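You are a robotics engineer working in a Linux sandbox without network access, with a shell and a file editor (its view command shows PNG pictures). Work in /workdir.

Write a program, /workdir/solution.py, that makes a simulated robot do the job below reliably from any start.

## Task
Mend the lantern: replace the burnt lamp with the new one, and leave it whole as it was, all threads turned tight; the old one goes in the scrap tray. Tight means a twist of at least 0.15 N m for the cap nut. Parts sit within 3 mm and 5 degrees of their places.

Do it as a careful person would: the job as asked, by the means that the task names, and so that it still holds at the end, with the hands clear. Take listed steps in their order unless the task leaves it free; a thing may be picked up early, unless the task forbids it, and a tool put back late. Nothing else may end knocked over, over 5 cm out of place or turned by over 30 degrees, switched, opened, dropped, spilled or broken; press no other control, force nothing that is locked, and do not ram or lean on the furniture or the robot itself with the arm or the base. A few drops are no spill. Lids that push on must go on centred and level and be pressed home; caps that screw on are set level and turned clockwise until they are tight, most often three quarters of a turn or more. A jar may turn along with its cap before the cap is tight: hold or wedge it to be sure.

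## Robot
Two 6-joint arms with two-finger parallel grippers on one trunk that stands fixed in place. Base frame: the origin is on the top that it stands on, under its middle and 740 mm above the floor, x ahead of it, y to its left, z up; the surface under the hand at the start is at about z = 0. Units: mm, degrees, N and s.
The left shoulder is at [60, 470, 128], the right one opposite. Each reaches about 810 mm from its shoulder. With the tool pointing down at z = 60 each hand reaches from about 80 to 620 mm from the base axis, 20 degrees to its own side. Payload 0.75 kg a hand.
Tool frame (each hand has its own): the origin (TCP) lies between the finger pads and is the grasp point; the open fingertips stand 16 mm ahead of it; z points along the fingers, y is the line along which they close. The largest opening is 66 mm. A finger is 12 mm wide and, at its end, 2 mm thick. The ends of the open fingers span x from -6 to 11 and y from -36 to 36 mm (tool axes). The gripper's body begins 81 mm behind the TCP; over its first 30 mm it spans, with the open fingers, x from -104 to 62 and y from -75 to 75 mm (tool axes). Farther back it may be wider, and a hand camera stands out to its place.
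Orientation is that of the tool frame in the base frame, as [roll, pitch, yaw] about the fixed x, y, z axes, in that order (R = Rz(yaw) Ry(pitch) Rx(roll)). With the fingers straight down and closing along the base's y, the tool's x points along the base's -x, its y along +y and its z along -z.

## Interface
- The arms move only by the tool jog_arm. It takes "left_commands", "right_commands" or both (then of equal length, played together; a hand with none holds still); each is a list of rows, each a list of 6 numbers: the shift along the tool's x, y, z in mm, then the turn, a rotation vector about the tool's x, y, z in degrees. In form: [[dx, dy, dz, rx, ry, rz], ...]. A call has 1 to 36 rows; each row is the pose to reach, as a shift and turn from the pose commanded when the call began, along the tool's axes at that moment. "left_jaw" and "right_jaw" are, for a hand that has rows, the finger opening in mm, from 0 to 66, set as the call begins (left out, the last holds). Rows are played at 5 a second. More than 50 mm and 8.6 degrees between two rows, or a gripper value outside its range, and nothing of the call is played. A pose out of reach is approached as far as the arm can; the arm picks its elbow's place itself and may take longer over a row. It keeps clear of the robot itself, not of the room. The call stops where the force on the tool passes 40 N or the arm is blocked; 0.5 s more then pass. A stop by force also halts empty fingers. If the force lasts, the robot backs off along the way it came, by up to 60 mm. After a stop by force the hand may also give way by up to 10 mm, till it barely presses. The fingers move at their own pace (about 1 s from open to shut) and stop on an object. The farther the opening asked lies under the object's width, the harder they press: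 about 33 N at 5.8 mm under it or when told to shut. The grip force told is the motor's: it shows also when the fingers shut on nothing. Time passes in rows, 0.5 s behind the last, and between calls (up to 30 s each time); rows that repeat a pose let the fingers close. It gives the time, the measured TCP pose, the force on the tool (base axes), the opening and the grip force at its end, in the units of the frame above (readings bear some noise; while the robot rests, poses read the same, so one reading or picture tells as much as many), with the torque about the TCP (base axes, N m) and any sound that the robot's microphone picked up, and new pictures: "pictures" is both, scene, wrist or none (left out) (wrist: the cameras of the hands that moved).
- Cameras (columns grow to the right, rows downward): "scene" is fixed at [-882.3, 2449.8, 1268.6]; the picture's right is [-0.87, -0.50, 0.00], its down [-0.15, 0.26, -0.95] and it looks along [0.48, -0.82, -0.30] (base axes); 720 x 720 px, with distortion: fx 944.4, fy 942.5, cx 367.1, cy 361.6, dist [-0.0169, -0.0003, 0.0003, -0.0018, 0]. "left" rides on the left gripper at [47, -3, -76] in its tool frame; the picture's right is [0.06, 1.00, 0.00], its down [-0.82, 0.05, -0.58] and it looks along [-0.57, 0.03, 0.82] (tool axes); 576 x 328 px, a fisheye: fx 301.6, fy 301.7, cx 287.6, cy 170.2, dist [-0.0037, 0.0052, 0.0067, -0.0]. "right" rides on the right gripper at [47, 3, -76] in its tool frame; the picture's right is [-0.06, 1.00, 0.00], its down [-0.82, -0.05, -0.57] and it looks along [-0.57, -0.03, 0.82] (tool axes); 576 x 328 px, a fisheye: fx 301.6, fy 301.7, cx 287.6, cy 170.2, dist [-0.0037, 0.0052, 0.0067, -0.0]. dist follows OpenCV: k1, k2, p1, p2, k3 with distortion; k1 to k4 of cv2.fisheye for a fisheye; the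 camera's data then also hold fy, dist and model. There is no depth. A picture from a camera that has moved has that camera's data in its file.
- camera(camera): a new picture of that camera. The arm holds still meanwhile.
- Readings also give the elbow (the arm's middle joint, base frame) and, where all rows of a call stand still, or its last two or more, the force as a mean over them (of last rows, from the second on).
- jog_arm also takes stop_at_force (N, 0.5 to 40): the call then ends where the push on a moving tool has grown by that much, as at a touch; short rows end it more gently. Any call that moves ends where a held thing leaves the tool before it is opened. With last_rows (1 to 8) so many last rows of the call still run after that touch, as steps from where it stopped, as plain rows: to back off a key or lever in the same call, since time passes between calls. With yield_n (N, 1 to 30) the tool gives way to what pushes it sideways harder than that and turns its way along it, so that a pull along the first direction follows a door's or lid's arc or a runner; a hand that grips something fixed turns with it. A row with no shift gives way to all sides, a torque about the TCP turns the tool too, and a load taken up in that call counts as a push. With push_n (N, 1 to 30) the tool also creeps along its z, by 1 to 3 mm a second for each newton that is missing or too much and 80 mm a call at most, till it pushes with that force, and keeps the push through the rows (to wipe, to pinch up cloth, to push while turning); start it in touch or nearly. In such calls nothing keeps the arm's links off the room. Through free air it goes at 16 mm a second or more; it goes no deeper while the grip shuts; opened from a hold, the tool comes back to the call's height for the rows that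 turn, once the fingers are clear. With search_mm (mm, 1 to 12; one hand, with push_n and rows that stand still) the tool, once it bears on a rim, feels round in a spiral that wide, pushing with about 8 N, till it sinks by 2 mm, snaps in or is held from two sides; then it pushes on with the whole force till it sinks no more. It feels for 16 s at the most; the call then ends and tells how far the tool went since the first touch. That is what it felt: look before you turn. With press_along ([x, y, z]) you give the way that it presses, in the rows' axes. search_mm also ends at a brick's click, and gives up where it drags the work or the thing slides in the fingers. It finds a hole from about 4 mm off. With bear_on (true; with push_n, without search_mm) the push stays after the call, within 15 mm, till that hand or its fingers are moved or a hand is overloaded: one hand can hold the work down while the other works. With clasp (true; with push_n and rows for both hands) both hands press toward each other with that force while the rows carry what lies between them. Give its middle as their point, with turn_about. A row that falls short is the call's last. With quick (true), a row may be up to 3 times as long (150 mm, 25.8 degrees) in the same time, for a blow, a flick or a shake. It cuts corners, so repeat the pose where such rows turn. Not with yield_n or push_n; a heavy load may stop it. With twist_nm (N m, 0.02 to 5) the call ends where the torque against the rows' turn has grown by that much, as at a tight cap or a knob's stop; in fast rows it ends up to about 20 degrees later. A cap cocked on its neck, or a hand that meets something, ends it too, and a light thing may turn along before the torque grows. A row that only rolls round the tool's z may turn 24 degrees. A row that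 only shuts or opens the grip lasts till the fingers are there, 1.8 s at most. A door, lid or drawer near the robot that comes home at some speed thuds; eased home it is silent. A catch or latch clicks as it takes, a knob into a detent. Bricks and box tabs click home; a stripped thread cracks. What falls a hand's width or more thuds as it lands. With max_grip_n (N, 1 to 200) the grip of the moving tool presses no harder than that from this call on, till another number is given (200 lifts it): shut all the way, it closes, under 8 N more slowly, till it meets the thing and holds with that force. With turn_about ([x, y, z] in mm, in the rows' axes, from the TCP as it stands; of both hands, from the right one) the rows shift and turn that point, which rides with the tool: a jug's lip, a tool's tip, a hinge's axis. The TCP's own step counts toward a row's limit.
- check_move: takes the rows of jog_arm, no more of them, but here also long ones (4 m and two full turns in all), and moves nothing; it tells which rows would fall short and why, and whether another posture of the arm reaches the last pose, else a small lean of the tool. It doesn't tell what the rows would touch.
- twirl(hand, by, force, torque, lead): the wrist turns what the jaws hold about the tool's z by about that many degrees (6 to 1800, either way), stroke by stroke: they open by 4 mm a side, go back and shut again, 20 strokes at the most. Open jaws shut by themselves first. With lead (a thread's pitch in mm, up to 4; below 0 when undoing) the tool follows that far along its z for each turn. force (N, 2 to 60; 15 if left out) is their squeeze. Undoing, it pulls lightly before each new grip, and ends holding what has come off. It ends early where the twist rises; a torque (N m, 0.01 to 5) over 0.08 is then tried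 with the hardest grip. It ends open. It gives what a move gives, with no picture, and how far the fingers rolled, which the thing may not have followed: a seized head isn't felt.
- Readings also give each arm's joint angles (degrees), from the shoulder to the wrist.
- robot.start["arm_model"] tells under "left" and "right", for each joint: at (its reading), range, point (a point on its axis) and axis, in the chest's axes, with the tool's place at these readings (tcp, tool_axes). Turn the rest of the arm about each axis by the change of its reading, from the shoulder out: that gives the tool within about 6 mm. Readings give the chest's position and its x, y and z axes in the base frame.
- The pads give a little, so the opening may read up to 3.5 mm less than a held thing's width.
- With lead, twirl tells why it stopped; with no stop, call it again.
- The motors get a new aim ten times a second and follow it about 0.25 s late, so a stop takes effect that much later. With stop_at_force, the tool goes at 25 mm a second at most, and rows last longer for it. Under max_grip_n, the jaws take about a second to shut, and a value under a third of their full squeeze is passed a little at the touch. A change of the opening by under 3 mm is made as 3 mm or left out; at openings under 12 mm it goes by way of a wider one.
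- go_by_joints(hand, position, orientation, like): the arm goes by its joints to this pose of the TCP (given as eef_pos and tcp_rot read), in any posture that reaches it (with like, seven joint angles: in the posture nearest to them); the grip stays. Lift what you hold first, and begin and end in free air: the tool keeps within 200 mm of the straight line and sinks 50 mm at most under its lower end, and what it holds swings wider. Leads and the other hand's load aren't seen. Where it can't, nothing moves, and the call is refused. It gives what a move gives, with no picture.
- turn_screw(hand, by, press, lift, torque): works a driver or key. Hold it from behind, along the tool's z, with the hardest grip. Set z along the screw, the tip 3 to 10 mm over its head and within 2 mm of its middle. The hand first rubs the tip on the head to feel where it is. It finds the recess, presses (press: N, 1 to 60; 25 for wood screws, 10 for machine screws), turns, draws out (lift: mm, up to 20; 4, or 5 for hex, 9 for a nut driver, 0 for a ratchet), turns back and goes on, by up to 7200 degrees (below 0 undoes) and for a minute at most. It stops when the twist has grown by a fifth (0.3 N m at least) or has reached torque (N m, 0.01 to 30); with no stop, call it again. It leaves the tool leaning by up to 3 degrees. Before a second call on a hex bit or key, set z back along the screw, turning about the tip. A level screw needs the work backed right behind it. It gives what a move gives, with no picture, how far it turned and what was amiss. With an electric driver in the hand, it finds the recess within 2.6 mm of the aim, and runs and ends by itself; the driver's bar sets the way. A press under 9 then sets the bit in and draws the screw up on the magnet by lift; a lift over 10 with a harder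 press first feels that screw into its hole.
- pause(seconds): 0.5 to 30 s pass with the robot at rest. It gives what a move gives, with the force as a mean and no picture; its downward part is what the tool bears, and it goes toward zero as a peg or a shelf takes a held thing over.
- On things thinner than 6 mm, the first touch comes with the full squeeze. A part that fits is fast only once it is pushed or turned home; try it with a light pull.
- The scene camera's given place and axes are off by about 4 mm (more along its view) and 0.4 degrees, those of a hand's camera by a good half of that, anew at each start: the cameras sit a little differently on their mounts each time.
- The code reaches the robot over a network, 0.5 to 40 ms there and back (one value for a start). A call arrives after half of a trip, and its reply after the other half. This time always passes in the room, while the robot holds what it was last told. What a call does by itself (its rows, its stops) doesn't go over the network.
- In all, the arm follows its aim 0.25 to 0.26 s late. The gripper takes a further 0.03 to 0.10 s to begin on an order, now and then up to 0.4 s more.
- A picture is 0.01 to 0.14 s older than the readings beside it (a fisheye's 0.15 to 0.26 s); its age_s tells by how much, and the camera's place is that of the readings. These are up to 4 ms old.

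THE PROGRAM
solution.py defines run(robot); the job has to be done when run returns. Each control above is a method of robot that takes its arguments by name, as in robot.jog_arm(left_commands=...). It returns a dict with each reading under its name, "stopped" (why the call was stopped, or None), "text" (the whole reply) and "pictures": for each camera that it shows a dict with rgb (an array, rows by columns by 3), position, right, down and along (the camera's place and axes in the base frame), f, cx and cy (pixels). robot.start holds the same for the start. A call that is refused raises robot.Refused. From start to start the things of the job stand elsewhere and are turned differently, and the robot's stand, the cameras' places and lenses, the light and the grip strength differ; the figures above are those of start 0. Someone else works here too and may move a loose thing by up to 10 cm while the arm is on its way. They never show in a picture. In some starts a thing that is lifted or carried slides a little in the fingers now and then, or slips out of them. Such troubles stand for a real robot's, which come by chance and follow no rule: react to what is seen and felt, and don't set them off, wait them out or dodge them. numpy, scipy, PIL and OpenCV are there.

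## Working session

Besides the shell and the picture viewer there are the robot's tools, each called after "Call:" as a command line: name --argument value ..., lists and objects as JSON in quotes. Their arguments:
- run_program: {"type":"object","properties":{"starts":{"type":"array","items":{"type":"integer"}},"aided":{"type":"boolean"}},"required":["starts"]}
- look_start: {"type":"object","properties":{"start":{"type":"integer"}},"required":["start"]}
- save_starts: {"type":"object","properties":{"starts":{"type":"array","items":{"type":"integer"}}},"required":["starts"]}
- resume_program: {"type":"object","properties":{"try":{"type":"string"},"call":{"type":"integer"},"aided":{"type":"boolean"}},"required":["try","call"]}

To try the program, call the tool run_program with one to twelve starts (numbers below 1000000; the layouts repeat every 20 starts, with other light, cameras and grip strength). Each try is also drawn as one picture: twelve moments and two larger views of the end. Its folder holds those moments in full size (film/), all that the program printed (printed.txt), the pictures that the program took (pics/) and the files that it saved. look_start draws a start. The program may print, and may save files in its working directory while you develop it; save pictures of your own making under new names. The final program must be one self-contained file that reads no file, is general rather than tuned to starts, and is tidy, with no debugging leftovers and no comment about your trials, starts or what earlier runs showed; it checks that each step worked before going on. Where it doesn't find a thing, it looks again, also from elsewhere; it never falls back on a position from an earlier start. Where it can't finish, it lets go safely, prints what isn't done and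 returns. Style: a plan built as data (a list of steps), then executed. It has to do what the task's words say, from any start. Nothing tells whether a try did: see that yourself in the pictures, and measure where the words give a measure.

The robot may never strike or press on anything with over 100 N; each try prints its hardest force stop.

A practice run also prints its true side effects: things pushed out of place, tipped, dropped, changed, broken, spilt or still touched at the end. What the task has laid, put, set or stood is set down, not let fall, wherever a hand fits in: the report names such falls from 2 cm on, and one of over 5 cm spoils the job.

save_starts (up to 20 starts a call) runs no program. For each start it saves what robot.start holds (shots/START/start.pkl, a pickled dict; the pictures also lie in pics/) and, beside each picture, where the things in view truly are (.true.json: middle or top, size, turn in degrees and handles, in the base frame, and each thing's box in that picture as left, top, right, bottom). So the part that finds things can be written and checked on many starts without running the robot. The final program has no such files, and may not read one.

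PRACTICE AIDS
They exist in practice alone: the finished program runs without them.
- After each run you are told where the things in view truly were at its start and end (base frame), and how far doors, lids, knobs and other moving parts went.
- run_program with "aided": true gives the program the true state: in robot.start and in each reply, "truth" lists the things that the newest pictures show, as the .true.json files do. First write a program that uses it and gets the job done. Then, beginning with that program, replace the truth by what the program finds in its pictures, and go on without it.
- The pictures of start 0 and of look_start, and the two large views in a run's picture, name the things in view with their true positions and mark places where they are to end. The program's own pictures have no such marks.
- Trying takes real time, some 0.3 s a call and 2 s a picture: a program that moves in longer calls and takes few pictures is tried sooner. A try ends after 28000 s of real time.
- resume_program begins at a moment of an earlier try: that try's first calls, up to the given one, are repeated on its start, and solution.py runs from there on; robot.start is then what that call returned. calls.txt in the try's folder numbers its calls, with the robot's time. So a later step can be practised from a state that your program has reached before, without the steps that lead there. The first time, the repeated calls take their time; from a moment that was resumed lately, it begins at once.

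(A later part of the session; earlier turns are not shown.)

Call:
run_program --starts '[0,1,2,3,4,9,10,11,12,13,14,15]' --aided true

```text
start 0: the program ran to its end; ended at 748 s after 450 calls; force stops 0; side effects: none; picture: runs/025_start0/film.png
truly, at the start (base frame, mm): louvre ring middle [290.0, 110.0, 65.0], turned -90.0 degrees; louvre ring middle [290.0, 110.0, 93.0], turned -90.0 degrees; lantern hood middle [290.0, 110.0, 126.0], turned -90.0 degrees; new lamp middle [235.0, -15.0, 51.0], turned -90.0 degrees; cap nut middle [290.0, 158.0, 126.0], turned -90.0 degrees; cap nut middle [290.0, 62.0, 126.0], turned -90.0 degrees; scrap tray top [148.0, -47.0, 13.0], turned 82.0 degrees; lantern base middle [290.0, 110.0, 70.0], turned -90.0 degrees; lantern repair board middle [350.0, 110.0, 13.0], turned -90.0 degrees; scrap tray middle [146.0, -47.0, 23.0], turned 82.0 degrees; lantern leaflet middle [624.0, 51.0, 133.0], turned -89.0 degrees
truly, at the end (base frame, mm): lens tube middle [290.0, 375.0, 50.0], turned -90.0 degrees; louvre ring middle [289.0, 111.0, 65.0], turned -90.0 degrees; louvre ring middle [398.0, 293.0, 33.0], turned -90.0 degrees; lantern hood middle [399.0, 448.0, 39.0], turned -90.0 degrees; new lamp middle [290.0, 110.0, 65.0], turned -89.0 degrees; cap nut middle [234.0, 249.0, 25.0], turned -165.0 degrees; cap nut middle [236.0, 303.0, 25.0], turned -144.0 degrees; burnt lamp middle [103.0, -57.0, 18.0], turned 179.0 degrees; scrap tray top [147.0, -47.0, 13.0], turned 82.0 degrees; lantern base middle [290.0, 110.0, 70.0], turned -90.0 degrees; lantern repair board middle [350.0, 110.0, 13.0], turned -90.0 degrees; batten leaflet middle [295.0, 449.0, -205.0], turned 180.0 degrees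; scrap tray middle [145.0, -47.0, 23.0], turned 82.0 degrees
put the tube back: the left arm stopped: stopped in row 15 (left hand): the force on the tool changed by as much as was asked; the commanded pose now lies on the row's line, as far along as the tool got
put the tube back: the left arm stopped: stopped in row 12 (left hand): the force on the tool changed by as much as was asked; the commanded pose now lies on the row's line, as far along as the tool got
put the tube back: the left arm stopped: stopped in row 13 (left hand): the force on the tool changed by as much as was asked; the commanded pose now lies on the row's line, as far along as the tool got
Not done from 11

start 1: the program ran to its end; ended at 760 s after 452 calls; force stops 0; side effects: none; picture: runs/025_start1/film.png
truly, at the start (base frame, mm): louvre ring middle [290.0, 110.0, 65.0], turned -90.0 degrees; louvre ring middle [290.0, 110.0, 93.0], turned -90.0 degrees; lantern hood middle [290.0, 110.0, 126.0], turned -90.0 degrees; new lamp middle [235.0, -15.0, 51.0], turned -90.0 degrees; cap nut middle [290.0, 158.0, 126.0], turned -90.0 degrees; cap nut middle [290.0, 62.0, 126.0], turned -90.0 degrees; scrap tray top [221.0, -114.0, 18.0], turned 80.0 degrees; scrap tray middle [221.0, -114.0, 28.0], turned 80.0 degrees; lantern base middle [290.0, 110.0, 70.0], turned -90.0 degrees; lantern repair board middle [350.0, 110.0, 13.0], turned -90.0 degrees; lantern leaflet middle [620.0, 110.0, 133.0], turned -90.0 degrees
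truly, at the end (base frame, mm): lens tube middle [290.0, 378.0, 50.0], turned -92.0 degrees; louvre ring middle [290.0, 110.0, 65.0], turned -90.0 degrees; louvre ring middle [399.0, 293.0, 33.0], turned -90.0 degrees; lantern hood middle [400.0, 449.0, 39.0], turned -90.0 degrees; new lamp middle [290.0, 110.0, 65.0], turned -90.0 degrees; cap nut middle [235.0, 248.0, 25.0], turned -141.0 degrees; cap nut middle [234.0, 304.0, 25.0], turned -150.0 degrees; burnt lamp middle [224.0, -129.0, 30.0], turned -165.0 degrees; scrap tray top [221.0, -114.0, 18.0], turned 80.0 degrees; lantern base middle [290.0, 110.0, 70.0], turned -90.0 degrees; lantern repair board middle [350.0, 110.0, 13.0], turned -90.0 degrees; scrap tray middle [221.0, -114.0, 28.0], turned 80.0 degrees; lantern leaflet middle [620.0, 110.0, 133.0], turned -90.0 degrees
put the tube back: the left arm stopped: stopped in row 13 (left hand): the force on the tool changed by as much as was asked; the commanded pose now lies on the row's line, as far along as the tool got
put the tube back: the left arm stopped: stopped in row 12 (left hand): the force on the tool changed by as much as was asked; the commanded pose now lies on the row's line, as far along as the tool got
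put the tube back: the left arm stopped: stopped in row 12 (left hand): the force on the tool changed by as much as was asked; the commanded pose now lies on the row's line, as far along as the tool got
Not done from 11

start 2: the program ran to its end; ended at 1097 s after 679 calls; force stops 0; side effects: none; picture: runs/025_start2/film.png
truly, at the start (base frame, mm): louvre ring middle [290.0, 110.0, 65.0], turned -90.0 degrees; louvre ring middle [290.0, 110.0, 93.0], turned -90.0 degrees; lantern hood middle [290.0, 110.0, 126.0], turned -90.0 degrees; new lamp middle [235.0, -15.0, 51.0], turned -90.0 degrees; cap nut middle [290.0, 158.0, 126.0], turned -90.0 degrees; cap nut middle [290.0, 62.0, 126.0], turned -90.0 degrees; scrap tray top [265.0, -150.0, 18.0], turned -90.0 degrees; lantern base middle [290.0, 110.0, 70.0], turned -90.0 degrees; scrap tray middle [265.0, -150.0, 28.0], turned -90.0 degrees; lantern repair board middle [350.0, 110.0, 13.0], turned -90.0 degrees; lantern leaflet middle [622.0, 86.0, 133.0], turned -90.0 degrees
truly, at the end (base frame, mm): louvre ring middle [289.0, 111.0, 65.0], turned -90.0 degrees; louvre ring middle [290.0, 111.0, 93.0], turned -90.0 degrees; lantern hood middle [289.0, 112.0, 126.0], turned -90.0 degrees; cap nut middle [289.0, 159.0, 126.0], turned 174.0 degrees; cap nut middle [289.0, 63.0, 126.0], turned -85.0 degrees; burnt lamp middle [267.0, -161.0, 30.0], turned -165.0 degrees; scrap tray top [265.0, -150.0, 18.0], turned -90.0 degrees; lantern base middle [289.0, 111.0, 70.0], turned -90.0 degrees; scrap tray middle [265.0, -150.0, 28.0], turned -90.0 degrees; lantern repair board middle [350.0, 110.0, 13.0], turned -90.0 degrees
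done

start 3: the program ran to its end; ended at 646 s after 384 calls; force stops 1, the hardest at 122 N; side effects: none; picture: runs/025_start3/film.png
truly, at the start (base frame, mm): louvre ring middle [290.0, 60.0, 65.0], turned -90.0 degrees; louvre ring middle [290.0, 60.0, 93.0], turned -90.0 degrees; lantern hood middle [290.0, 60.0, 126.0], turned -90.0 degrees; new lamp middle [235.0, -65.0, 51.0], turned -90.0 degrees; cap nut middle [290.0, 108.0, 126.0], turned -90.0 degrees; cap nut middle [290.0, 12.0, 126.0], turned -90.0 degrees; scrap tray top [265.0, -200.0, 18.0], turned -90.0 degrees; lantern base middle [290.0, 60.0, 70.0], turned -90.0 degrees; scrap tray middle [265.0, -200.0, 28.0], turned -90.0 degrees; lantern repair board middle [350.0, 60.0, 13.0], turned -90.0 degrees; lantern leaflet middle [620.0, 60.0, 133.0], turned -90.0 degrees
truly, at the end (base frame, mm): lens tube middle [290.0, 323.0, 50.0], turned -90.0 degrees; louvre ring middle [289.0, 61.0, 65.0], turned -90.0 degrees; louvre ring middle [399.0, 244.0, 33.0], turned -90.0 degrees; lantern hood middle [401.0, 400.0, 39.0], turned -90.0 degrees; new lamp middle [39.0, -61.0, 11.0], turned -2.0 degrees; cap nut middle [234.0, 198.0, 25.0], turned -154.0 degrees; cap nut middle [234.0, 255.0, 25.0], turned -149.0 degrees; burnt lamp middle [272.0, -205.0, 30.0], turned -150.0 degrees; scrap tray top [265.0, -200.0, 18.0], turned -90.0 degrees; lantern base middle [290.0, 60.0, 70.0], turned -90.0 degrees; scrap tray middle [265.0, -200.0, 28.0], turned -90.0 degrees; lantern repair board middle [350.0, 60.0, 13.0], turned -90.0 degrees; lantern leaflet middle [620.0, 60.0, 133.0], turned -90.0 degrees
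put the new lamp in: the hand has no room there
getting clear: the left arm stopped: stopped in row 3 (left hand): the force on the tool passed its limit at 122 N (the readings are from after the stop); the commanded pose is now the measured one
put the new lamp in: the new lamp is not to be seen
put the new lamp in: the new lamp is not to be seen
Not done from 10

start 4: the program ran to its end; ended at 1099 s after 693 calls; force stops 0; side effects: none; picture: runs/025_start4/film.png
truly, at the start (base frame, mm): louvre ring middle [290.0, 110.0, 65.0], turned -90.0 degrees; louvre ring middle [290.0, 110.0, 93.0], turned -90.0 degrees; lantern hood middle [290.0, 110.0, 126.0], turned -90.0 degrees; new lamp middle [235.0, -15.0, 51.0], turned -90.0 degrees; cap nut middle [290.0, 158.0, 126.0], turned -90.0 degrees; cap nut middle [290.0, 62.0, 126.0], turned -90.0 degrees; scrap tray top [265.0, -150.0, 18.0], turned -90.0 degrees; lantern base middle [290.0, 110.0, 70.0], turned -90.0 degrees; lantern repair board middle [350.0, 110.0, 13.0], turned -90.0 degrees; scrap tray middle [265.0, -150.0, 28.0], turned -90.0 degrees; lantern leaflet middle [620.0, 110.0, 133.0], turned -90.0 degrees
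truly, at the end (base frame, mm): louvre ring middle [289.0, 111.0, 65.0], turned -91.0 degrees; louvre ring middle [289.0, 110.0, 93.0], turned -90.0 degrees; lantern hood middle [289.0, 111.0, 126.0], turned -90.0 degrees; cap nut middle [289.0, 158.0, 126.0], turned 168.0 degrees; cap nut middle [289.0, 62.0, 126.0], turned 176.0 degrees; burnt lamp middle [270.0, -158.0, 30.0], turned -149.0 degrees; scrap tray top [265.0, -150.0, 18.0], turned -90.0 degrees; lantern base middle [289.0, 110.0, 70.0], turned -90.0 degrees; scrap tray middle [265.0, -150.0, 28.0], turned -90.0 degrees; lantern repair board middle [350.0, 110.0, 13.0], turned -90.0 degrees; lantern leaflet middle [620.0, 110.0, 133.0], turned -90.0 degrees
done

start 9: the program ran to its end; ended at 804 s after 508 calls; force stops 0; side effects: none; picture: runs/025_start9/film.png
truly, at the start (base frame, mm): louvre ring middle [290.0, 110.0, 65.0], turned -90.0 degrees; louvre ring middle [290.0, 110.0, 93.0], turned -90.0 degrees; lantern hood middle [290.0, 110.0, 126.0], turned -90.0 degrees; new lamp middle [235.0, -15.0, 51.0], turned -90.0 degrees; cap nut middle [290.0, 158.0, 126.0], turned -90.0 degrees; cap nut middle [290.0, 62.0, 126.0], turned -90.0 degrees; scrap tray top [265.0, -150.0, 18.0], turned -90.0 degrees; scrap tray middle [265.0, -150.0, 28.0], turned -90.0 degrees; lantern base middle [290.0, 110.0, 70.0], turned -90.0 degrees; lantern repair board middle [350.0, 110.0, 13.0], turned -90.0 degrees; lantern leaflet middle [620.0, 110.0, 133.0], turned -90.0 degrees
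truly, at the end (base frame, mm): louvre ring middle [290.0, 110.0, 65.0], turned -90.0 degrees; louvre ring middle [291.0, 110.0, 93.0], turned -90.0 degrees; lantern hood middle [289.0, 111.0, 126.0], turned -90.0 degrees; cap nut middle [320.0, 212.0, 25.0], turned -98.0 degrees; cap nut middle [235.0, 304.0, 25.0], turned -146.0 degrees; burnt lamp middle [267.0, -164.0, 30.0], turned -165.0 degrees; scrap tray top [265.0, -150.0, 18.0], turned -90.0 degrees; lantern base middle [290.0, 110.0, 70.0], turned -90.0 degrees; lantern repair board middle [350.0, 110.0, 13.0], turned -90.0 degrees; scrap tray middle [265.0, -150.0, 28.0], turned -90.0 degrees; lantern leaflet middle [620.0, 110.0, 133.0], turned -90.0 degrees
screw the left nut tight: the left nut has been moved
screw the left nut tight: the left nut is not to be seen
screw the left nut tight: the left nut is not to be seen
Not done from 14

start 10: the program ran to its end; ended at 597 s after 341 calls; force stops 0; side effects: none; picture: runs/025_start10/film.png
truly, at the start (base frame, mm): louvre ring middle [290.0, 110.0, 65.0], turned -90.0 degrees; louvre ring middle [290.0, 110.0, 93.0], turned -90.0 degrees; lantern hood middle [290.0, 110.0, 126.0], turned -90.0 degrees; new lamp middle [235.0, -15.0, 51.0], turned -90.0 degrees; cap nut middle [290.0, 158.0, 126.0], turned -90.0 degrees; cap nut middle [290.0, 62.0, 126.0], turned -90.0 degrees; scrap tray top [265.0, -150.0, 18.0], turned -90.0 degrees; scrap tray middle [265.0, -150.0, 28.0], turned -90.0 degrees; lantern base middle [290.0, 110.0, 70.0], turned -90.0 degrees; lantern repair board middle [350.0, 110.0, 13.0], turned -90.0 degrees; lantern leaflet middle [620.0, 110.0, 133.0], turned -90.0 degrees
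truly, at the end (base frame, mm): lens tube middle [291.0, 373.0, 50.0], turned -90.0 degrees; louvre ring middle [290.0, 111.0, 65.0], turned -90.0 degrees; louvre ring middle [399.0, 292.0, 33.0], turned -90.0 degrees; lantern hood middle [399.0, 450.0, 39.0], turned -90.0 degrees; new lamp middle [227.0, -63.0, 26.0], turned 44.0 degrees; cap nut middle [236.0, 248.0, 25.0], turned -140.0 degrees; cap nut middle [234.0, 305.0, 25.0], turned -142.0 degrees; burnt lamp middle [272.0, -158.0, 30.0], turned -150.0 degrees; scrap tray top [265.0, -150.0, 18.0], turned -90.0 degrees; lantern base middle [290.0, 110.0, 70.0], turned -90.0 degrees; scrap tray middle [265.0, -150.0, 28.0], turned -90.0 degrees; lantern repair board middle [350.0, 110.0, 13.0], turned -90.0 degrees; lantern leaflet middle [620.0, 110.0, 133.0], turned -90.0 degrees
put the new lamp in: the hand has no room there
put the new lamp in: the new lamp is not to be seen
put the new lamp in: the new lamp is not to be seen
Not done from 10

start 11: the program ran to its end; ended at 1042 s after 656 calls; force stops 0; side effects: none; picture: runs/025_start11/film.png
truly, at the start (base frame, mm): louvre ring middle [290.0, 110.0, 65.0], turned -90.0 degrees; louvre ring middle [290.0, 110.0, 93.0], turned -90.0 degrees; lantern hood middle [290.0, 110.0, 126.0], turned -90.0 degrees; new lamp middle [235.0, -15.0, 51.0], turned -90.0 degrees; cap nut middle [290.0, 158.0, 126.0], turned -90.0 degrees; cap nut middle [290.0, 62.0, 126.0], turned -90.0 degrees; scrap tray top [265.0, -150.0, 18.0], turned -90.0 degrees; scrap tray middle [265.0, -150.0, 28.0], turned -90.0 degrees; lantern base middle [290.0, 110.0, 70.0], turned -90.0 degrees; lantern repair board middle [350.0, 110.0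, 13.0], turned -90.0 degrees; lantern leaflet middle [620.0, 110.0, 133.0], turned -90.0 degrees
truly, at the end (base frame, mm): louvre ring middle [289.0, 110.0, 65.0], turned -90.0 degrees; louvre ring middle [289.0, 110.0, 93.0], turned -90.0 degrees; lantern hood middle [288.0, 111.0, 126.0], turned -90.0 degrees; cap nut middle [289.0, 159.0, 126.0], turned 132.0 degrees; cap nut middle [289.0, 63.0, 126.0], turned -98.0 degrees; burnt lamp middle [267.0, -159.0, 30.0], turned -150.0 degrees; scrap tray top [265.0, -150.0, 18.0], turned -90.0 degrees; lantern base middle [289.0, 111.0, 70.0], turned -90.0 degrees; scrap tray middle [265.0, -150.0, 28.0], turned -90.0 degrees; lantern repair board middle [350.0, 110.0, 13.0], turned -90.0 degrees; lantern leaflet middle [620.0, 110.0, 133.0], turned -90.0 degrees
done

start 12: the program ran to its end; ended at 1167 s after 750 calls; force stops 0; side effects: none; picture: runs/025_start12/film.png
truly, at the start (base frame, mm): louvre ring middle [290.0, 110.0, 65.0], turned -90.0 degrees; louvre ring middle [290.0, 110.0, 93.0], turned -90.0 degrees; lantern hood middle [290.0, 110.0, 126.0], turned -90.0 degrees; new lamp middle [235.0, -15.0, 51.0], turned -90.0 degrees; cap nut middle [290.0, 158.0, 126.0], turned -90.0 degrees; cap nut middle [290.0, 62.0, 126.0], turned -90.0 degrees; scrap tray top [265.0, -150.0, 18.0], turned -90.0 degrees; lantern base middle [290.0, 110.0, 70.0], turned -90.0 degrees; lantern repair board middle [350.0, 110.0, 13.0], turned -90.0 degrees; scrap tray middle [265.0, -150.0, 28.0], turned -90.0 degrees; lantern leaflet middle [620.0, 110.0, 133.0], turned -90.0 degrees
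truly, at the end (base frame, mm): louvre ring middle [290.0, 110.0, 65.0], turned -90.0 degrees; louvre ring middle [289.0, 110.0, 93.0], turned -90.0 degrees; lantern hood middle [289.0, 111.0, 126.0], turned -90.0 degrees; cap nut middle [289.0, 159.0, 126.0], turned 172.0 degrees; cap nut middle [289.0, 63.0, 126.0], turned 131.0 degrees; burnt lamp middle [269.0, -156.0, 30.0], turned -152.0 degrees; scrap tray top [265.0, -150.0, 18.0], turned -90.0 degrees; lantern base middle [289.0, 111.0, 70.0], turned -90.0 degrees; scrap tray middle [265.0, -150.0, 28.0], turned -90.0 degrees; lantern repair board middle [350.0, 110.0, 13.0], turned -90.0 degrees
done

start 13: the program ran to its end; ended at 626 s after 362 calls; force stops 0; side effects: none; picture: runs/025_start13/film.png
truly, at the start (base frame, mm): louvre ring middle [290.0, 110.0, 65.0], turned -90.0 degrees; louvre ring middle [290.0, 110.0, 93.0], turned -90.0 degrees; lantern hood middle [290.0, 110.0, 126.0], turned -90.0 degrees; new lamp middle [235.0, -15.0, 51.0], turned -90.0 degrees; cap nut middle [290.0, 158.0, 126.0], turned -90.0 degrees; cap nut middle [290.0, 62.0, 126.0], turned -90.0 degrees; scrap tray top [265.0, -150.0, 18.0], turned -90.0 degrees; lantern base middle [290.0, 110.0, 70.0], turned -90.0 degrees; scrap tray middle [265.0, -150.0, 28.0], turned -90.0 degrees; lantern repair board middle [350.0, 110.0, 13.0], turned -90.0 degrees; lantern leaflet middle [620.0, 110.0, 133.0], turned -90.0 degrees
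truly, at the end (base frame, mm): lens tube middle [251.0, 463.0, 50.0], turned -94.0 degrees; louvre ring middle [289.0, 111.0, 65.0], turned -90.0 degrees; louvre ring middle [399.0, 294.0, 33.0], turned -90.0 degrees; lantern hood middle [398.0, 449.0, 39.0], turned -90.0 degrees; new lamp middle [290.0, 110.0, 65.0], turned -90.0 degrees; cap nut middle [236.0, 249.0, 25.0], turned -141.0 degrees; cap nut middle [234.0, 305.0, 25.0], turned -143.0 degrees; burnt lamp middle [268.0, -163.0, 30.0], turned -165.0 degrees; scrap tray top [265.0, -150.0, 18.0], turned -90.0 degrees; lantern base middle [290.0, 110.0, 70.0], turned -90.0 degrees; lantern repair board middle [350.0, 110.0, 13.0], turned -90.0 degrees; scrap tray middle [265.0, -150.0, 28.0], turned -90.0 degrees; lantern leaflet middle [620.0, 110.0, 133.0], turned -90.0 degrees
put the tube back: the tube has been moved
put the tube back: the tube is not to be seen
put the tube back: the tube is not to be seen
Not done from 11

start 14: the program ran to its end; ended at 1163 s after 730 calls; force stops 0; side effects: none; picture: runs/025_start14/film.png
truly, at the start (base frame, mm): louvre ring middle [290.0, 110.0, 65.0], turned -90.0 degrees; louvre ring middle [290.0, 110.0, 93.0], turned -90.0 degrees; lantern hood middle [290.0, 110.0, 126.0], turned -90.0 degrees; new lamp middle [235.0, -15.0, 51.0], turned -90.0 degrees; cap nut middle [290.0, 158.0, 126.0], turned -90.0 degrees; cap nut middle [290.0, 62.0, 126.0], turned -90.0 degrees; scrap tray top [265.0, -150.0, 18.0], turned -90.0 degrees; lantern base middle [290.0, 110.0, 70.0], turned -90.0 degrees; scrap tray middle [265.0, -150.0, 28.0], turned -90.0 degrees; lantern repair board middle [350.0, 110.0, 13.0], turned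 -90.0 degrees; lantern leaflet middle [620.0, 110.0, 133.0], turned -90.0 degrees
truly, at the end (base frame, mm): louvre ring middle [289.0, 111.0, 65.0], turned -90.0 degrees; louvre ring middle [289.0, 110.0, 93.0], turned -90.0 degrees; lantern hood middle [289.0, 111.0, 126.0], turned -90.0 degrees; cap nut middle [289.0, 159.0, 126.0], turned -102.0 degrees; cap nut middle [289.0, 63.0, 126.0], turned 176.0 degrees; burnt lamp middle [266.0, -154.0, 30.0], turned -150.0 degrees; scrap tray top [265.0, -150.0, 18.0], turned -90.0 degrees; lantern base middle [289.0, 111.0, 70.0], turned -90.0 degrees; scrap tray middle [265.0, -150.0, 28.0], turned -90.0 degrees; lantern repair board middle [350.0, 110.0, 13.0], turned -90.0 degrees; lantern leaflet middle [620.0, 110.0, 133.0], turned -90.0 degrees
put the tube back: the left arm stopped: stopped in row 13 (left hand): the force on the tool changed by as much as was asked; the commanded pose now lies on the row's line, as far along as the tool got
done

start 15: the program ran to its end; ended at 689 s after 406 calls; force stops 0; side effects: none; picture: runs/025_start15/film.png
truly, at the start (base frame, mm): louvre ring middle [290.0, 110.0, 65.0], turned -90.0 degrees; louvre ring middle [290.0, 110.0, 93.0], turned -90.0 degrees; lantern hood middle [290.0, 110.0, 126.0], turned -90.0 degrees; new lamp middle [235.0, -15.0, 51.0], turned -90.0 degrees; cap nut middle [290.0, 158.0, 126.0], turned -90.0 degrees; cap nut middle [290.0, 62.0, 126.0], turned -90.0 degrees; scrap tray top [265.0, -150.0, 18.0], turned -90.0 degrees; lantern base middle [290.0, 110.0, 70.0], turned -90.0 degrees; scrap tray middle [265.0, -150.0, 28.0], turned -90.0 degrees; lantern repair board middle [350.0, 110.0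, 13.0], turned -90.0 degrees; lantern leaflet middle [620.0, 110.0, 133.0], turned -90.0 degrees
truly, at the end (base frame, mm): lens tube middle [291.0, 109.0, 76.0], turned -90.0 degrees; louvre ring middle [290.0, 110.0, 65.0], turned -90.0 degrees; louvre ring middle [345.0, 303.0, 33.0], turned -85.0 degrees; lantern hood middle [402.0, 448.0, 39.0], turned -90.0 degrees; new lamp middle [290.0, 110.0, 65.0], turned -90.0 degrees; cap nut middle [236.0, 248.0, 25.0], turned 173.0 degrees; cap nut middle [236.0, 304.0, 25.0], turned -156.0 degrees; burnt lamp middle [264.0, -158.0, 30.0], turned -165.0 degrees; scrap tray top [265.0, -150.0, 18.0], turned -90.0 degrees; lantern repair board middle [350.0, 110.0, 13.0], turned -90.0 degrees; lantern base middle [290.0, 110.0, 70.0], turned -90.0 degrees; lantern leaflet middle [620.0, 110.0, 133.0], turned -90.0 degrees; scrap tray middle [265.0, -150.0, 28.0], turned -90.0 degrees
put the upper ring back: the upper ring has been moved
put the upper ring back: the upper ring is not to be seen
put the upper ring back: the upper ring is not to be seen
Not done from 12
```

```bash
cd /workdir; for s in 3 10; do echo "--- $s"; awk '/=== STEP 10/{f=1} f' runs/025_start$s/dbg.txt | cut -c1-170 | head -42; done
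```

```text
--- 3
#334 === STEP 10 put the new lamp in real 888 cpu 30
#335    >> jog_arm head pan, tilt: [-11.6, 53.9]
#335 travel l t 584.1 [  1.3  20.4 160.4   0.3   0.2 -90. ] F [2.6, -3.9, -0.9] Tz 0.03 w 65.5 0.0 q6 -30
#336    >> jog_arm head pan, tilt: [-11.6, 53.9]
#337 look 42 l [ 0.  -0.1 -0.1 -0.1 -0.   0. ] board 0.83
#337       base 0.83 [-0.6  0.8  0.1  0.2 -0.1  0. ] TRUE-me [ 0.4 -0.6 -0.1] tilt 0
#337       lower ring 0.90 [-1.   0.7 45.2  0.1  0.1  0.2] TRUE-me [0.  0.2 0.3] tilt 0
#338    >> jog_arm head pan, tilt: [-11.6, 53.9]
#338 travel l t 587.8 [ -57.3 -101.7  167.1    0.    -0.2  -90.2] F [-4.0, 13.4, -4.6] Tz 0.03 w 65.5 0.0 q6 -18
#339    >> jog_arm head pan, tilt: [-11.6, 53.9]
#340 look 43 l [-0.1 -0.1 -0.1  0.   0.  -0. ] board 0.87
#340       new lamp 0.87 [ -55.1 -124.4   19.3    0.1   -0.4   -0. ] TRUE-me [ 0.1 -0.4  0.2] tilt 0
#341    >> jog_arm head pan, tilt: [-11.6, 53.9]
#341 travel l t 590.5 [ -52.4 -124.9  129.3    0.3   -0.5  -89.9] F [-4.3, 13.7, -2.9] Tz 0.06 w 33.6 0.1 q6 -18
#342    >> jog_arm head pan, tilt: [-11.6, 53.9]
#343 look 44 l [-0.2 -0.1  0.   0.   0.  -0.1] board 0.85
#343       new lamp 0.87 [ -55.  -124.4   19.3    0.1   -0.6   -0. ] TRUE-me [-0.  -0.3  0.2] tilt 0
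#344    >> jog_arm head pan, tilt: [-11.6, 53.9]
#344 travel l t 593.0 [ -55.5 -127.3  101.3    0.5   -1.3  -90.1] F [1.3, -5.0, 0.3] Tz 0.0 w 33.6 0.0 q6 -17
#345    >> jog_arm head pan, tilt: [-11.6, 53.9]
#346    >> jog_arm head pan, tilt: [-11.6, 53.9]
#347    >> jog_arm head pan, tilt: [-11.6, 53.9]
#348    >> jog_arm head pan, tilt: [-11.6, 53.9]
#348 settle 4 [ 0.4  0.3 -0.4 -0.1 -0.  -0.1]
#349    >> jog_arm head pan, tilt: [-11.6, 53.9]
#349 travel l t 600.8 [ -56.  -126.1   76.9    0.5   -1.5  -90. ] F [-0.6, 2.6, -3.0] Tz 0.02 w 33.6 0.0 q6 -17
#350    >> jog_arm head pan, tilt: [-11.6, 53.9]
#351    >> jog_arm head pan, tilt: [-11.6, 53.9]
#352    >> jog_arm head pan, tilt: [-11.6, 53.9]
#353    >> jog_arm head pan, tilt: [-11.6, 53.9]
#354    >> jog_arm head pan, tilt: [-11.6, 53.9]
#355    >> jog_arm head pan, tilt: [-11.6, 53.9]
#356    >> jog_arm head pan, tilt: [-11.6, 53.9]
#357    >> jog_arm head pan, tilt: [-11.6, 53.9]
#357 settle 8 [ 0.7  0.3 -1.5  0.  -0.1 -0.1]
#358    >> jog_arm head pan, tilt: [-11.6, 53.9]
#358 grip l t 612.9 [ -55.4 -127.2   80.7    0.1   -0.9  -90.1] F [5.3, -15.2, 3.0] Tz -0.02 w 21.6 28.6 q6 -17
#359    >> jog_arm head pan, tilt: [-11.6, 53.9]
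#359 travel l t 614.9 [ -55.7 -127.5  103.3    0.1   -0.5  -90.1] F [-4.2, 13.3, -2.6] Tz 0.02 w 21.6 27.9 q6 -17
#360    >> jog_arm head pan, tilt: [-11.6, 53.9]
#361 look 45 l [ 0. -0.  0.  0.  0. -0.] 
#361       new lamp 0.82 [ -55.5 -124.8   42.6   -0.2   -0.3    0.1] TRUE-me [-0.4 -1.  -1.1] tilt 1
--- 10
#291 === STEP 10 put the new lamp in real 849 cpu 29
#292    >> jog_arm head pan, tilt: [-2.5, 53.8]
#292 travel l t 533.5 [ -0.6  19.2 161.8   0.4   0.1 -89.9] F [-1.0, -0.5, -1.2] Tz 0.0 w 65.4 0.0 q6 -34
#293    >> jog_arm head pan, tilt: [-2.5, 53.8]
#294 look 42 l [ 0.  -0.  -0.1 -0.   0.   0. ] board 0.81
#294       base 0.83 [-0.5  0.9  0.1  0.2 -0.1 -0.1] TRUE-me [ 0.2 -0.7 -0.1] tilt 0
#294       lower ring 0.91 [-0.3  0.9 45.1  0.1  0.1  0.3] TRUE-me [0.3 0.  0.4] tilt 0
#295    >> jog_arm head pan, tilt: [-2.5, 53.8]
#295 travel l t 537.2 [ -55.  -113.1  162.4    0.4   -0.3  -90. ] F [-3.3, 8.4, -4.0] Tz 0.0 w 65.4 0.1 q6 -20
#296    >> jog_arm head pan, tilt: [-2.5, 53.8]
#297 look 43 l [ 0.  -0.1 -0.1  0.   0.   0. ] board 0.84
#297       new lamp 0.89 [ -55.3 -124.6   19.3    0.1   -0.4   -0. ] TRUE-me [ 0.3 -0.2  0.2] tilt 0
#298    >> jog_arm head pan, tilt: [-2.5, 53.8]
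#298 travel l t 539.9 [ -55.  -125.2  125.3    0.3   -0.7  -90.1] F [-3.8, 9.2, -3.1] Tz 0.03 w 33.5 0.0 q6 -20
#299    >> jog_arm head pan, tilt: [-2.5, 53.8]
#300 look 44 l [-0.1  0.1 -0.1 -0.  -0.  -0. ] board 0.80
#300       new lamp 0.87 [ -55.2 -124.1   19.3    0.2   -0.7   -0. ] TRUE-me [ 0.1 -0.5  0.2] tilt 0
#301    >> jog_arm head pan, tilt: [-2.5, 53.8]
#301 travel l t 542.4 [ -54.6 -127.1  104.6    0.4   -0.8  -90.2] F [3.0, -9.1, 2.2] Tz 0.01 w 33.5 0.0 q6 -20
#302    >> jog_arm head pan, tilt: [-2.5, 53.8]
#302 travel l t 544.9 [ -54.4 -127.1   83.3    0.4   -0.9  -89.9] F [-1.0, 3.9, -2.2] Tz 0.02 w 33.5 0.1 q6 -20
#303    >> jog_arm head pan, tilt: [-2.5, 53.8]
#304    >> jog_arm head pan, tilt: [-2.5, 53.8]
#305    >> jog_arm head pan, tilt: [-2.5, 53.8]
#306    >> jog_arm head pan, tilt: [-2.5, 53.8]
#307    >> jog_arm head pan, tilt: [-2.5, 53.8]
#308    >> jog_arm head pan, tilt: [-2.5, 53.8]
#309    >> jog_arm head pan, tilt: [-2.5, 53.8]
#310    >> jog_arm head pan, tilt: [-2.5, 53.8]
#311    >> jog_arm head pan, tilt: [-2.5, 53.8]
#312    >> jog_arm head pan, tilt: [-2.5, 53.8]
#313    >> jog_arm head pan, tilt: [-2.5, 53.8]
#313 settle 11 [ 0.5  1.2 -2.4 -0.  -0.1  0. ]
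#314    >> jog_arm head pan, tilt: [-2.5, 53.8]
#314 grip l t 561.0 [ -56.2 -127.3   82.9    0.2   -0.8  -90. ] F [3.1, -8.8, 1.6] Tz -0.04 w 21.7 33.2 q6 -19
#315    >> jog_arm head pan, tilt: [-2.5, 53.8]
#315 travel l t 563.0 [ -56.4 -127.2   96.6    0.5   -1.3  -90. ] F [4.6, -12.2, 1.2] Tz -0.03 w 21.7 33.1 q6 -19
#316    >> jog_arm head pan, tilt: [-2.5, 53.8]
#317 look 45 l [-0. -0.  0.  0. -0. -0.] 
#317       new lamp 0.81 [ -55.5 -123.1   33.9   -1.    -1.3   -0. ] TRUE-me [ 0.  -1.2 -0.4] tilt 1
#317    grip [  2.7  -0.4  -3.3  -0.    1.5 -90. ]
#317 PRINT put the new lamp in: the hand has no room there
```

```bash
cd /workdir && for s in 0; do echo "--- $s"; awk '/=== STEP 11/{f=1} f' runs/025_start$s/dbg.txt | cut -c1-150 | head -45; done; grep -h " tube " runs/025_start1/dbg.txt runs/025_start14/dbg.txt | cut -c1-150
```

```text
--- 0
#335 === STEP 11 put the tube back real 920 cpu 32
#336 travel l t 576.3 [  0.4  19.2 162.4   0.3  -0.1 -89.8] F [3.1, -4.2, 1.7] Tz 0.04 w 65.5 0.1 q6 -37
#338 look 50 l [-0. -0.  0. -0. -0.  0.] board 0.82
#338       base 0.84 [-0.6  0.7  0.2  0.2 -0.1 -0. ] TRUE-me [ 0.3 -0.5 -0.2] tilt 0
#338       lower ring 0.90 [-0.9  0.4 45.1  0.2  0.1 -0.4] TRUE-me [-0.2 -0.5  0.4] tilt 0
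#338       new lamp 0.70 [-0.3  0.4 33.6  0.  -0.  -0.1] TRUE-me [ 0.2 -0.4 -0.1] tilt 0
#339 travel l t 580.8 [ -0.5 272.2 165.9  -0.2   0.5 -90.1] F [2.2, -2.0, 0.2] Tz -0.03 w 65.5 0.0 q6 -72
#341 look 51 l [-0.1 -0.  -0.1  0.  -0.  -0. ] board 0.83
#341       tube 0.60 [ -1.1 263.4  14.1   0.1  -0.    0. ] TRUE-me [ 0.1 -0.4  0.4] tilt 0
#342 travel l t 583.5 [ -1.6 261.  121.8   0.5   0.3 -89.9] F [2.9, -0.6, -0.1] Tz -0.01 w 54.5 0.1 q6 -70
#344 look 52 l [-0.  -0.  -0.1 -0.  -0.   0. ] board 0.91
#344       tube 0.62 [ -1.  263.5  14.2   0.2   0.    0. ] TRUE-me [-0.1 -0.5  0.3] tilt 0
#345 travel l t 586.0 [ -1.6 262.4 101.3   0.6  -0.1 -89.8] F [0.4, -0.6, -1.7] Tz -0.03 w 54.5 0.1 q6 -70
#346 travel l t 588.4 [ -2.3 263.   79.2   0.7   0.1 -89.9] F [-3.6, 1.0, -2.7] Tz -0.01 w 54.5 0.1 q6 -70
#348 settle 2 [ 0.   0.5 -0.9 -0.4 -0.1  0.2]
#349 grip l t 592.3 [ -1.3 261.5  80.4   0.5  -0.1 -89.8] F [-0.5, 0.5, 1.2] Tz 0.02 w 42.9 33.0 q6 -69
#350 travel l t 596.0 [ -2.3 262.2 133.    0.4  -0.1 -89.5] F [-2.2, 1.0, -2.8] Tz 0.0 w 42.9 33.0 q6 -69
#352 look 53 l [ 0.  0.  0. -0.  0.  0.] 
#352       tube 0.61 [ -2.  264.6  67.5  -0.2  -0.1   0.3] TRUE-me [ 0.1 -0.6 -1. ] tilt 1
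#352    grip [  2.3  -0.1  -1.4   0.    0.7 -89.8]
#353 travel l t 600.9 [ -1.4  -1.3 156.6   1.   -0.7 -89.9] F [1.0, -1.0, -0.3] Tz 0.03 w 42.9 33.3 q6 -35
#355 look 54 l [-0.  0.  0. -0. -0. -0.] 
#355       tube 0.89 [-1.6  1.9 91.1  0.2 -0.7 -0.1] TRUE-me [-0.5 -0.4 -0.6] tilt 1
#355    grip [  2.3  -0.1  -1.5   0.    0.9 -89.8]
#356 travel l t 602.8 [ -1.   -1.5 152.    0.8  -0.4 -89.8] F [2.4, -2.9, 0.6] Tz -0.04 w 42.9 32.3 q6 -35
#363 settle 7 [-0.4  0.3 -0.4 -0.3 -0.2 -0. ]
#364 dip l t 613.7 [ -0.5  -2.5 144.4   1.5  -0.9 -89.9] F [0.2, -0.4, 3.1] Tz -0.04 w 42.9 33.4 q6 -36
#365    >> jog_arm stopped in row 15 (left hand): the force on the tool changed by as much as was asked; the commanded pose now lies on the row's line
#365 PRINT put the tube back: the left arm stopped: stopped in row 15 (left hand): the force on the tool changed by as much as was asked; the commande
#366 ease_to l t 618.4 [  1.8  -6.1 118.7   0.2   1.4 -89.7] F [0.0, 3.0, -2.5] Tz 0.0 w 43.2 33.2 q6 -36
#367 travel l t 623.0 [ -1.  262.5 104.2   1.1   0.5 -89.8] F [2.0, -1.3, -0.2] Tz -0.04 w 43.2 32.8 q6 -70
#369 look 55 l [ 0. -0.  0. -0.  0.  0.] 
#369       tube 0.48 [ -2.3 264.7  39.6   1.1   0.1   0. ] TRUE-me [-0.3  1.3  0.9] tilt 8
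#369    grip [  2.3  -0.1  -2.5   0.4   0.  -89.8]
#370 travel l t 626.8 [ -0.1 264.5  79.7   0.4   0.5 -89.8] F [-4.3, 4.0, 17.7] Tz -0.07 w 43.2 32.8 q6 -71
#371 ease_to l t 628.1 [  1.7 262.9  79.8  -0.4   0.8 -89.6] F [4.5, -1.4, -3.1] Tz -0.06 w 43.2 33.2 q6 -70
#372 grip l t 629.4 [  2.  262.4  80.3  -0.6   1.  -89.5] F [0.6, -0.3, -2.5] Tz -0.07 w 54.2 0.0 q6 -70
#373 travel l t 631.1 [  1.6 261.3 112.4  -1.4   1.4 -89.6] F [-0.9, 0.4, 1.7] Tz 0.0 w 54.2 0.1 q6 -70
#374 travel l t 634.5 [ -1.5  20.2 165.8  -0.3  -0.3 -90. ] F [-4.6, 7.4, -3.6] Tz 0.01 w 66.1 0.0 q6 -37
#376 look 56 l [-0.1 -0.1 -0.  -0.  -0.  -0. ] board 0.80
#376       base 0.83 [-0.5  0.6  0.2  0.2 -0.2 -0.1] TRUE-me [ 0.2 -0.4 -0.2] tilt 0
#376       lower ring 0.89 [-1.1  0.4 45.1  0.2  0.2 -0.1] TRUE-me [ 0.1 -0.5  0.4] tilt 0
#376       new lamp 0.77 [-0.1  0.3 33.6  0.  -0.  -0.1] TRUE-me [ 0.1 -0.3 -0.1] tilt 0
#377 travel l t 639.0 [  2.7 273.9 165.9  -0.5   0.2 -90.2] F [1.6, -0.7, -0.4] Tz -0.01 w 66.1 0.1 q6 -72
#379 look 57 l [-0.1 -0.1 -0.1  0.  -0.  -0. ] board 0.81
#197       tube 0.86 [ 0.2 -0.2 40.5  0.  -0.  -0. ] TRUE-me [-0.2  0.2  0. ] tilt 0
#217 === STEP 8 take the tube out real 693 cpu 25
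#220       tube 0.92 [-0.3  0.4 40.7  0.4 -0.2 -0. ] TRUE-me [ 0.  -0.3 -0.2] tilt 0
#229       tube 0.83 [-1.3  1.3 90.5  0.2 -0.6  0.1] TRUE-me [ 0.1  0.  -1. ] tilt 1
#232       tube 0.60 [ -2.9 263.7  35.4   0.4   0.4  -0.1] TRUE-me [-0.4  0.   0.1] tilt 1
#239       tube 0.59 [ -0.6 263.8  14.1   0.1  -0.    0.1] TRUE-me [0.6 0.2 0.4] tilt 0
#330 === STEP 11 put the tube back real 935 cpu 32
#336       tube 0.61 [ -0.4 264.1  14.1   0.1  -0.    0.1] TRUE-me [ 0.4 -0.   0.4] tilt 0
#339       tube 0.57 [ -0.6 264.2  14.2   0.2   0.    0. ] TRUE-me [ 0.5 -0.2  0.3] tilt 0
#347       tube 0.65 [ -1.6 264.5  67.9   0.7   0.   -0.1] TRUE-me [ 0.1 -0.5 -0.4] tilt 0
#350       tube 0.83 [-0.5  4.  93.6  0.1 -0.8 -0. ] TRUE-me [-0.6 -0.5 -0.1] tilt 1
#365       tube 0.85 [ 0.4  1.5 87.5 -0.  -0.3  0. ] TRUE-me [-0.4 -0.3 -0. ] tilt 0
#372 PRINT put the tube back: the left arm stopped: stopped in row 13 (left hand): the force on the tool changed by as much as was asked; the commande
#376       tube 0.53 [ -2.6 265.8  39.6   0.4  -0.1   0.2] TRUE-me [ 0.3  0.3 -1.1] tilt 6
#386       tube 0.59 [  1.9 268.   14.1   0.    0.   -0. ] TRUE-me [0.  0.  0.4] tilt 0
#389       tube 0.60 [  1.8 268.1  14.2   0.1   0.1   0. ] TRUE-me [ 0.1 -0.1  0.3] tilt 0
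#398       tube 0.65 [  0.9 267.6  67.7   0.2   0.3   0. ] TRUE-me [ 0.  -0.8 -0.2] tilt 0
#401       tube 0.85 [-0.6  0.6 92.1  0.2 -0.7  0.2] TRUE-me [-0.5 -0.1 -0.6] tilt 1
#410 PRINT put the tube back: the left arm stopped: stopped in row 12 (left hand): the force on the tool changed by as much as was asked; the commande
#414       tube 0.44 [ -2.  266.7  40.2   0.6  -1.2  -0.1] TRUE-me [-0.4  1.  -0.7] tilt 8
#424       tube 0.58 [  1.9 267.8  14.1   0.1   0.1   0.4] TRUE-me [ 0.  -0.8  0.4] tilt 0
#427       tube 0.62 [  2.1 267.8  14.2   0.1   0.1   0. ] TRUE-me [-0.2 -0.9  0.3] tilt 0
#433       tube 0.69 [  2.2 267.4  68.3   0.6   0.1  -0.2] TRUE-me [ 0.4 -0.5 -0.8] tilt 0
#436       tube 0.86 [-0.8  2.4 93.1  0.3 -0.7  0.1] TRUE-me [-0.4  0.  -0.5] tilt 1
#444 PRINT put the tube back: the left arm stopped: stopped in row 12 (left hand): the force on the tool changed by as much as was asked; the commande
#448       tube 0.45 [ -1.5 265.4  40.2   0.1  -1.4  -0. ] TRUE-me [ 0.4  1.5 -0.7] tilt 8
#199       tube 0.89 [ 0.1  0.1 40.5  0.   0.   0. ] TRUE-me [-0.1 -0.1 -0. ] tilt 0
#222 === STEP 8 take the tube out real 699 cpu 26
#225       tube 0.95 [-0.1  0.3 40.7  0.2  0.   0. ] TRUE-me [ 0.  -0.3 -0.2] tilt 0
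#237       tube 0.85 [-0.2  1.1 90.3  0.3 -0.6 -0. ] TRUE-me [-0.   0.2 -0.8] tilt 1
#240       tube 0.64 [ -2.4 265.   37.9   0.2   0.5  -0.1] TRUE-me [ 0.2 -0.3 -0.4] tilt 1
#247       tube 0.62 [ -0.2 263.4  14.1   0.1  -0.    0.2] TRUE-me [ 0.1 -0.4  0.4] tilt 0
#343 === STEP 11 put the tube back real 953 cpu 32
#349       tube 0.62 [ -0.5 263.4  14.1   0.2  -0.    0.2] TRUE-me [ 0.4 -0.4  0.4] tilt 0
#352       tube 0.63 [ -0.5 263.2  14.2   0.2   0.    0. ] TRUE-me [ 0.3 -0.3  0.3] tilt 0
#359       tube 0.59 [ -0.8 263.5  67.4   0.4   0.2  -0. ] TRUE-me [ 0.5 -0.6 -0.9] tilt 0
#362       tube 0.89 [ 0.8  2.8 91.2  0.2 -0.8  0.3] TRUE-me [ 0.  -0.3 -0.7] tilt 1
#374 PRINT put the tube back: the left arm stopped: stopped in row 13 (left hand): the force on the tool changed by as much as was asked; the commande
#378       tube 0.56 [ -1.3 265.7  41.1   0.4  -1.3   0.1] TRUE-me [ 0.   1.1 -0.6] tilt 8
#388       tube 0.64 [  2.1 268.1  14.1   0.1   0.   -0.3] TRUE-me [ 0.8 -0.1  0.4] tilt 0
#391       tube 0.64 [  2.2 268.2  14.2   0.1   0.1   0. ] TRUE-me [ 0.7 -0.3  0.3] tilt 0
#398       tube 0.57 [  1.5 269.2  67.9   0.9  -0.   -0. ] TRUE-me [ 0.  -0.2 -0.4] tilt 1
#401       tube 0.89 [-0.7  3.1 91.9 -0.4 -0.8 -0. ] TRUE-me [-0.  -0.6 -0.4] tilt 1
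#420       tube 0.72 [-0.4 -0.  40.5  0.4  0.  -0.2] TRUE-me [ 0.2  0.  -0. ] tilt 0
#423       tube 0.72 [-0.5 -0.1 40.6  0.4  0.  -0.2] TRUE-me [ 0.3  0.1 -0.1] tilt 0
#468       tube 0.72 [-0.8  0.2 40.5  0.4  0.  -0.2] TRUE-me [ 0.6 -0.2 -0. ] tilt 0
#471       tube 0.75 [-0.9  0.4 40.5  0.4  0.  -0.2] TRUE-me [ 0.6 -0.4 -0. ] tilt 0
```

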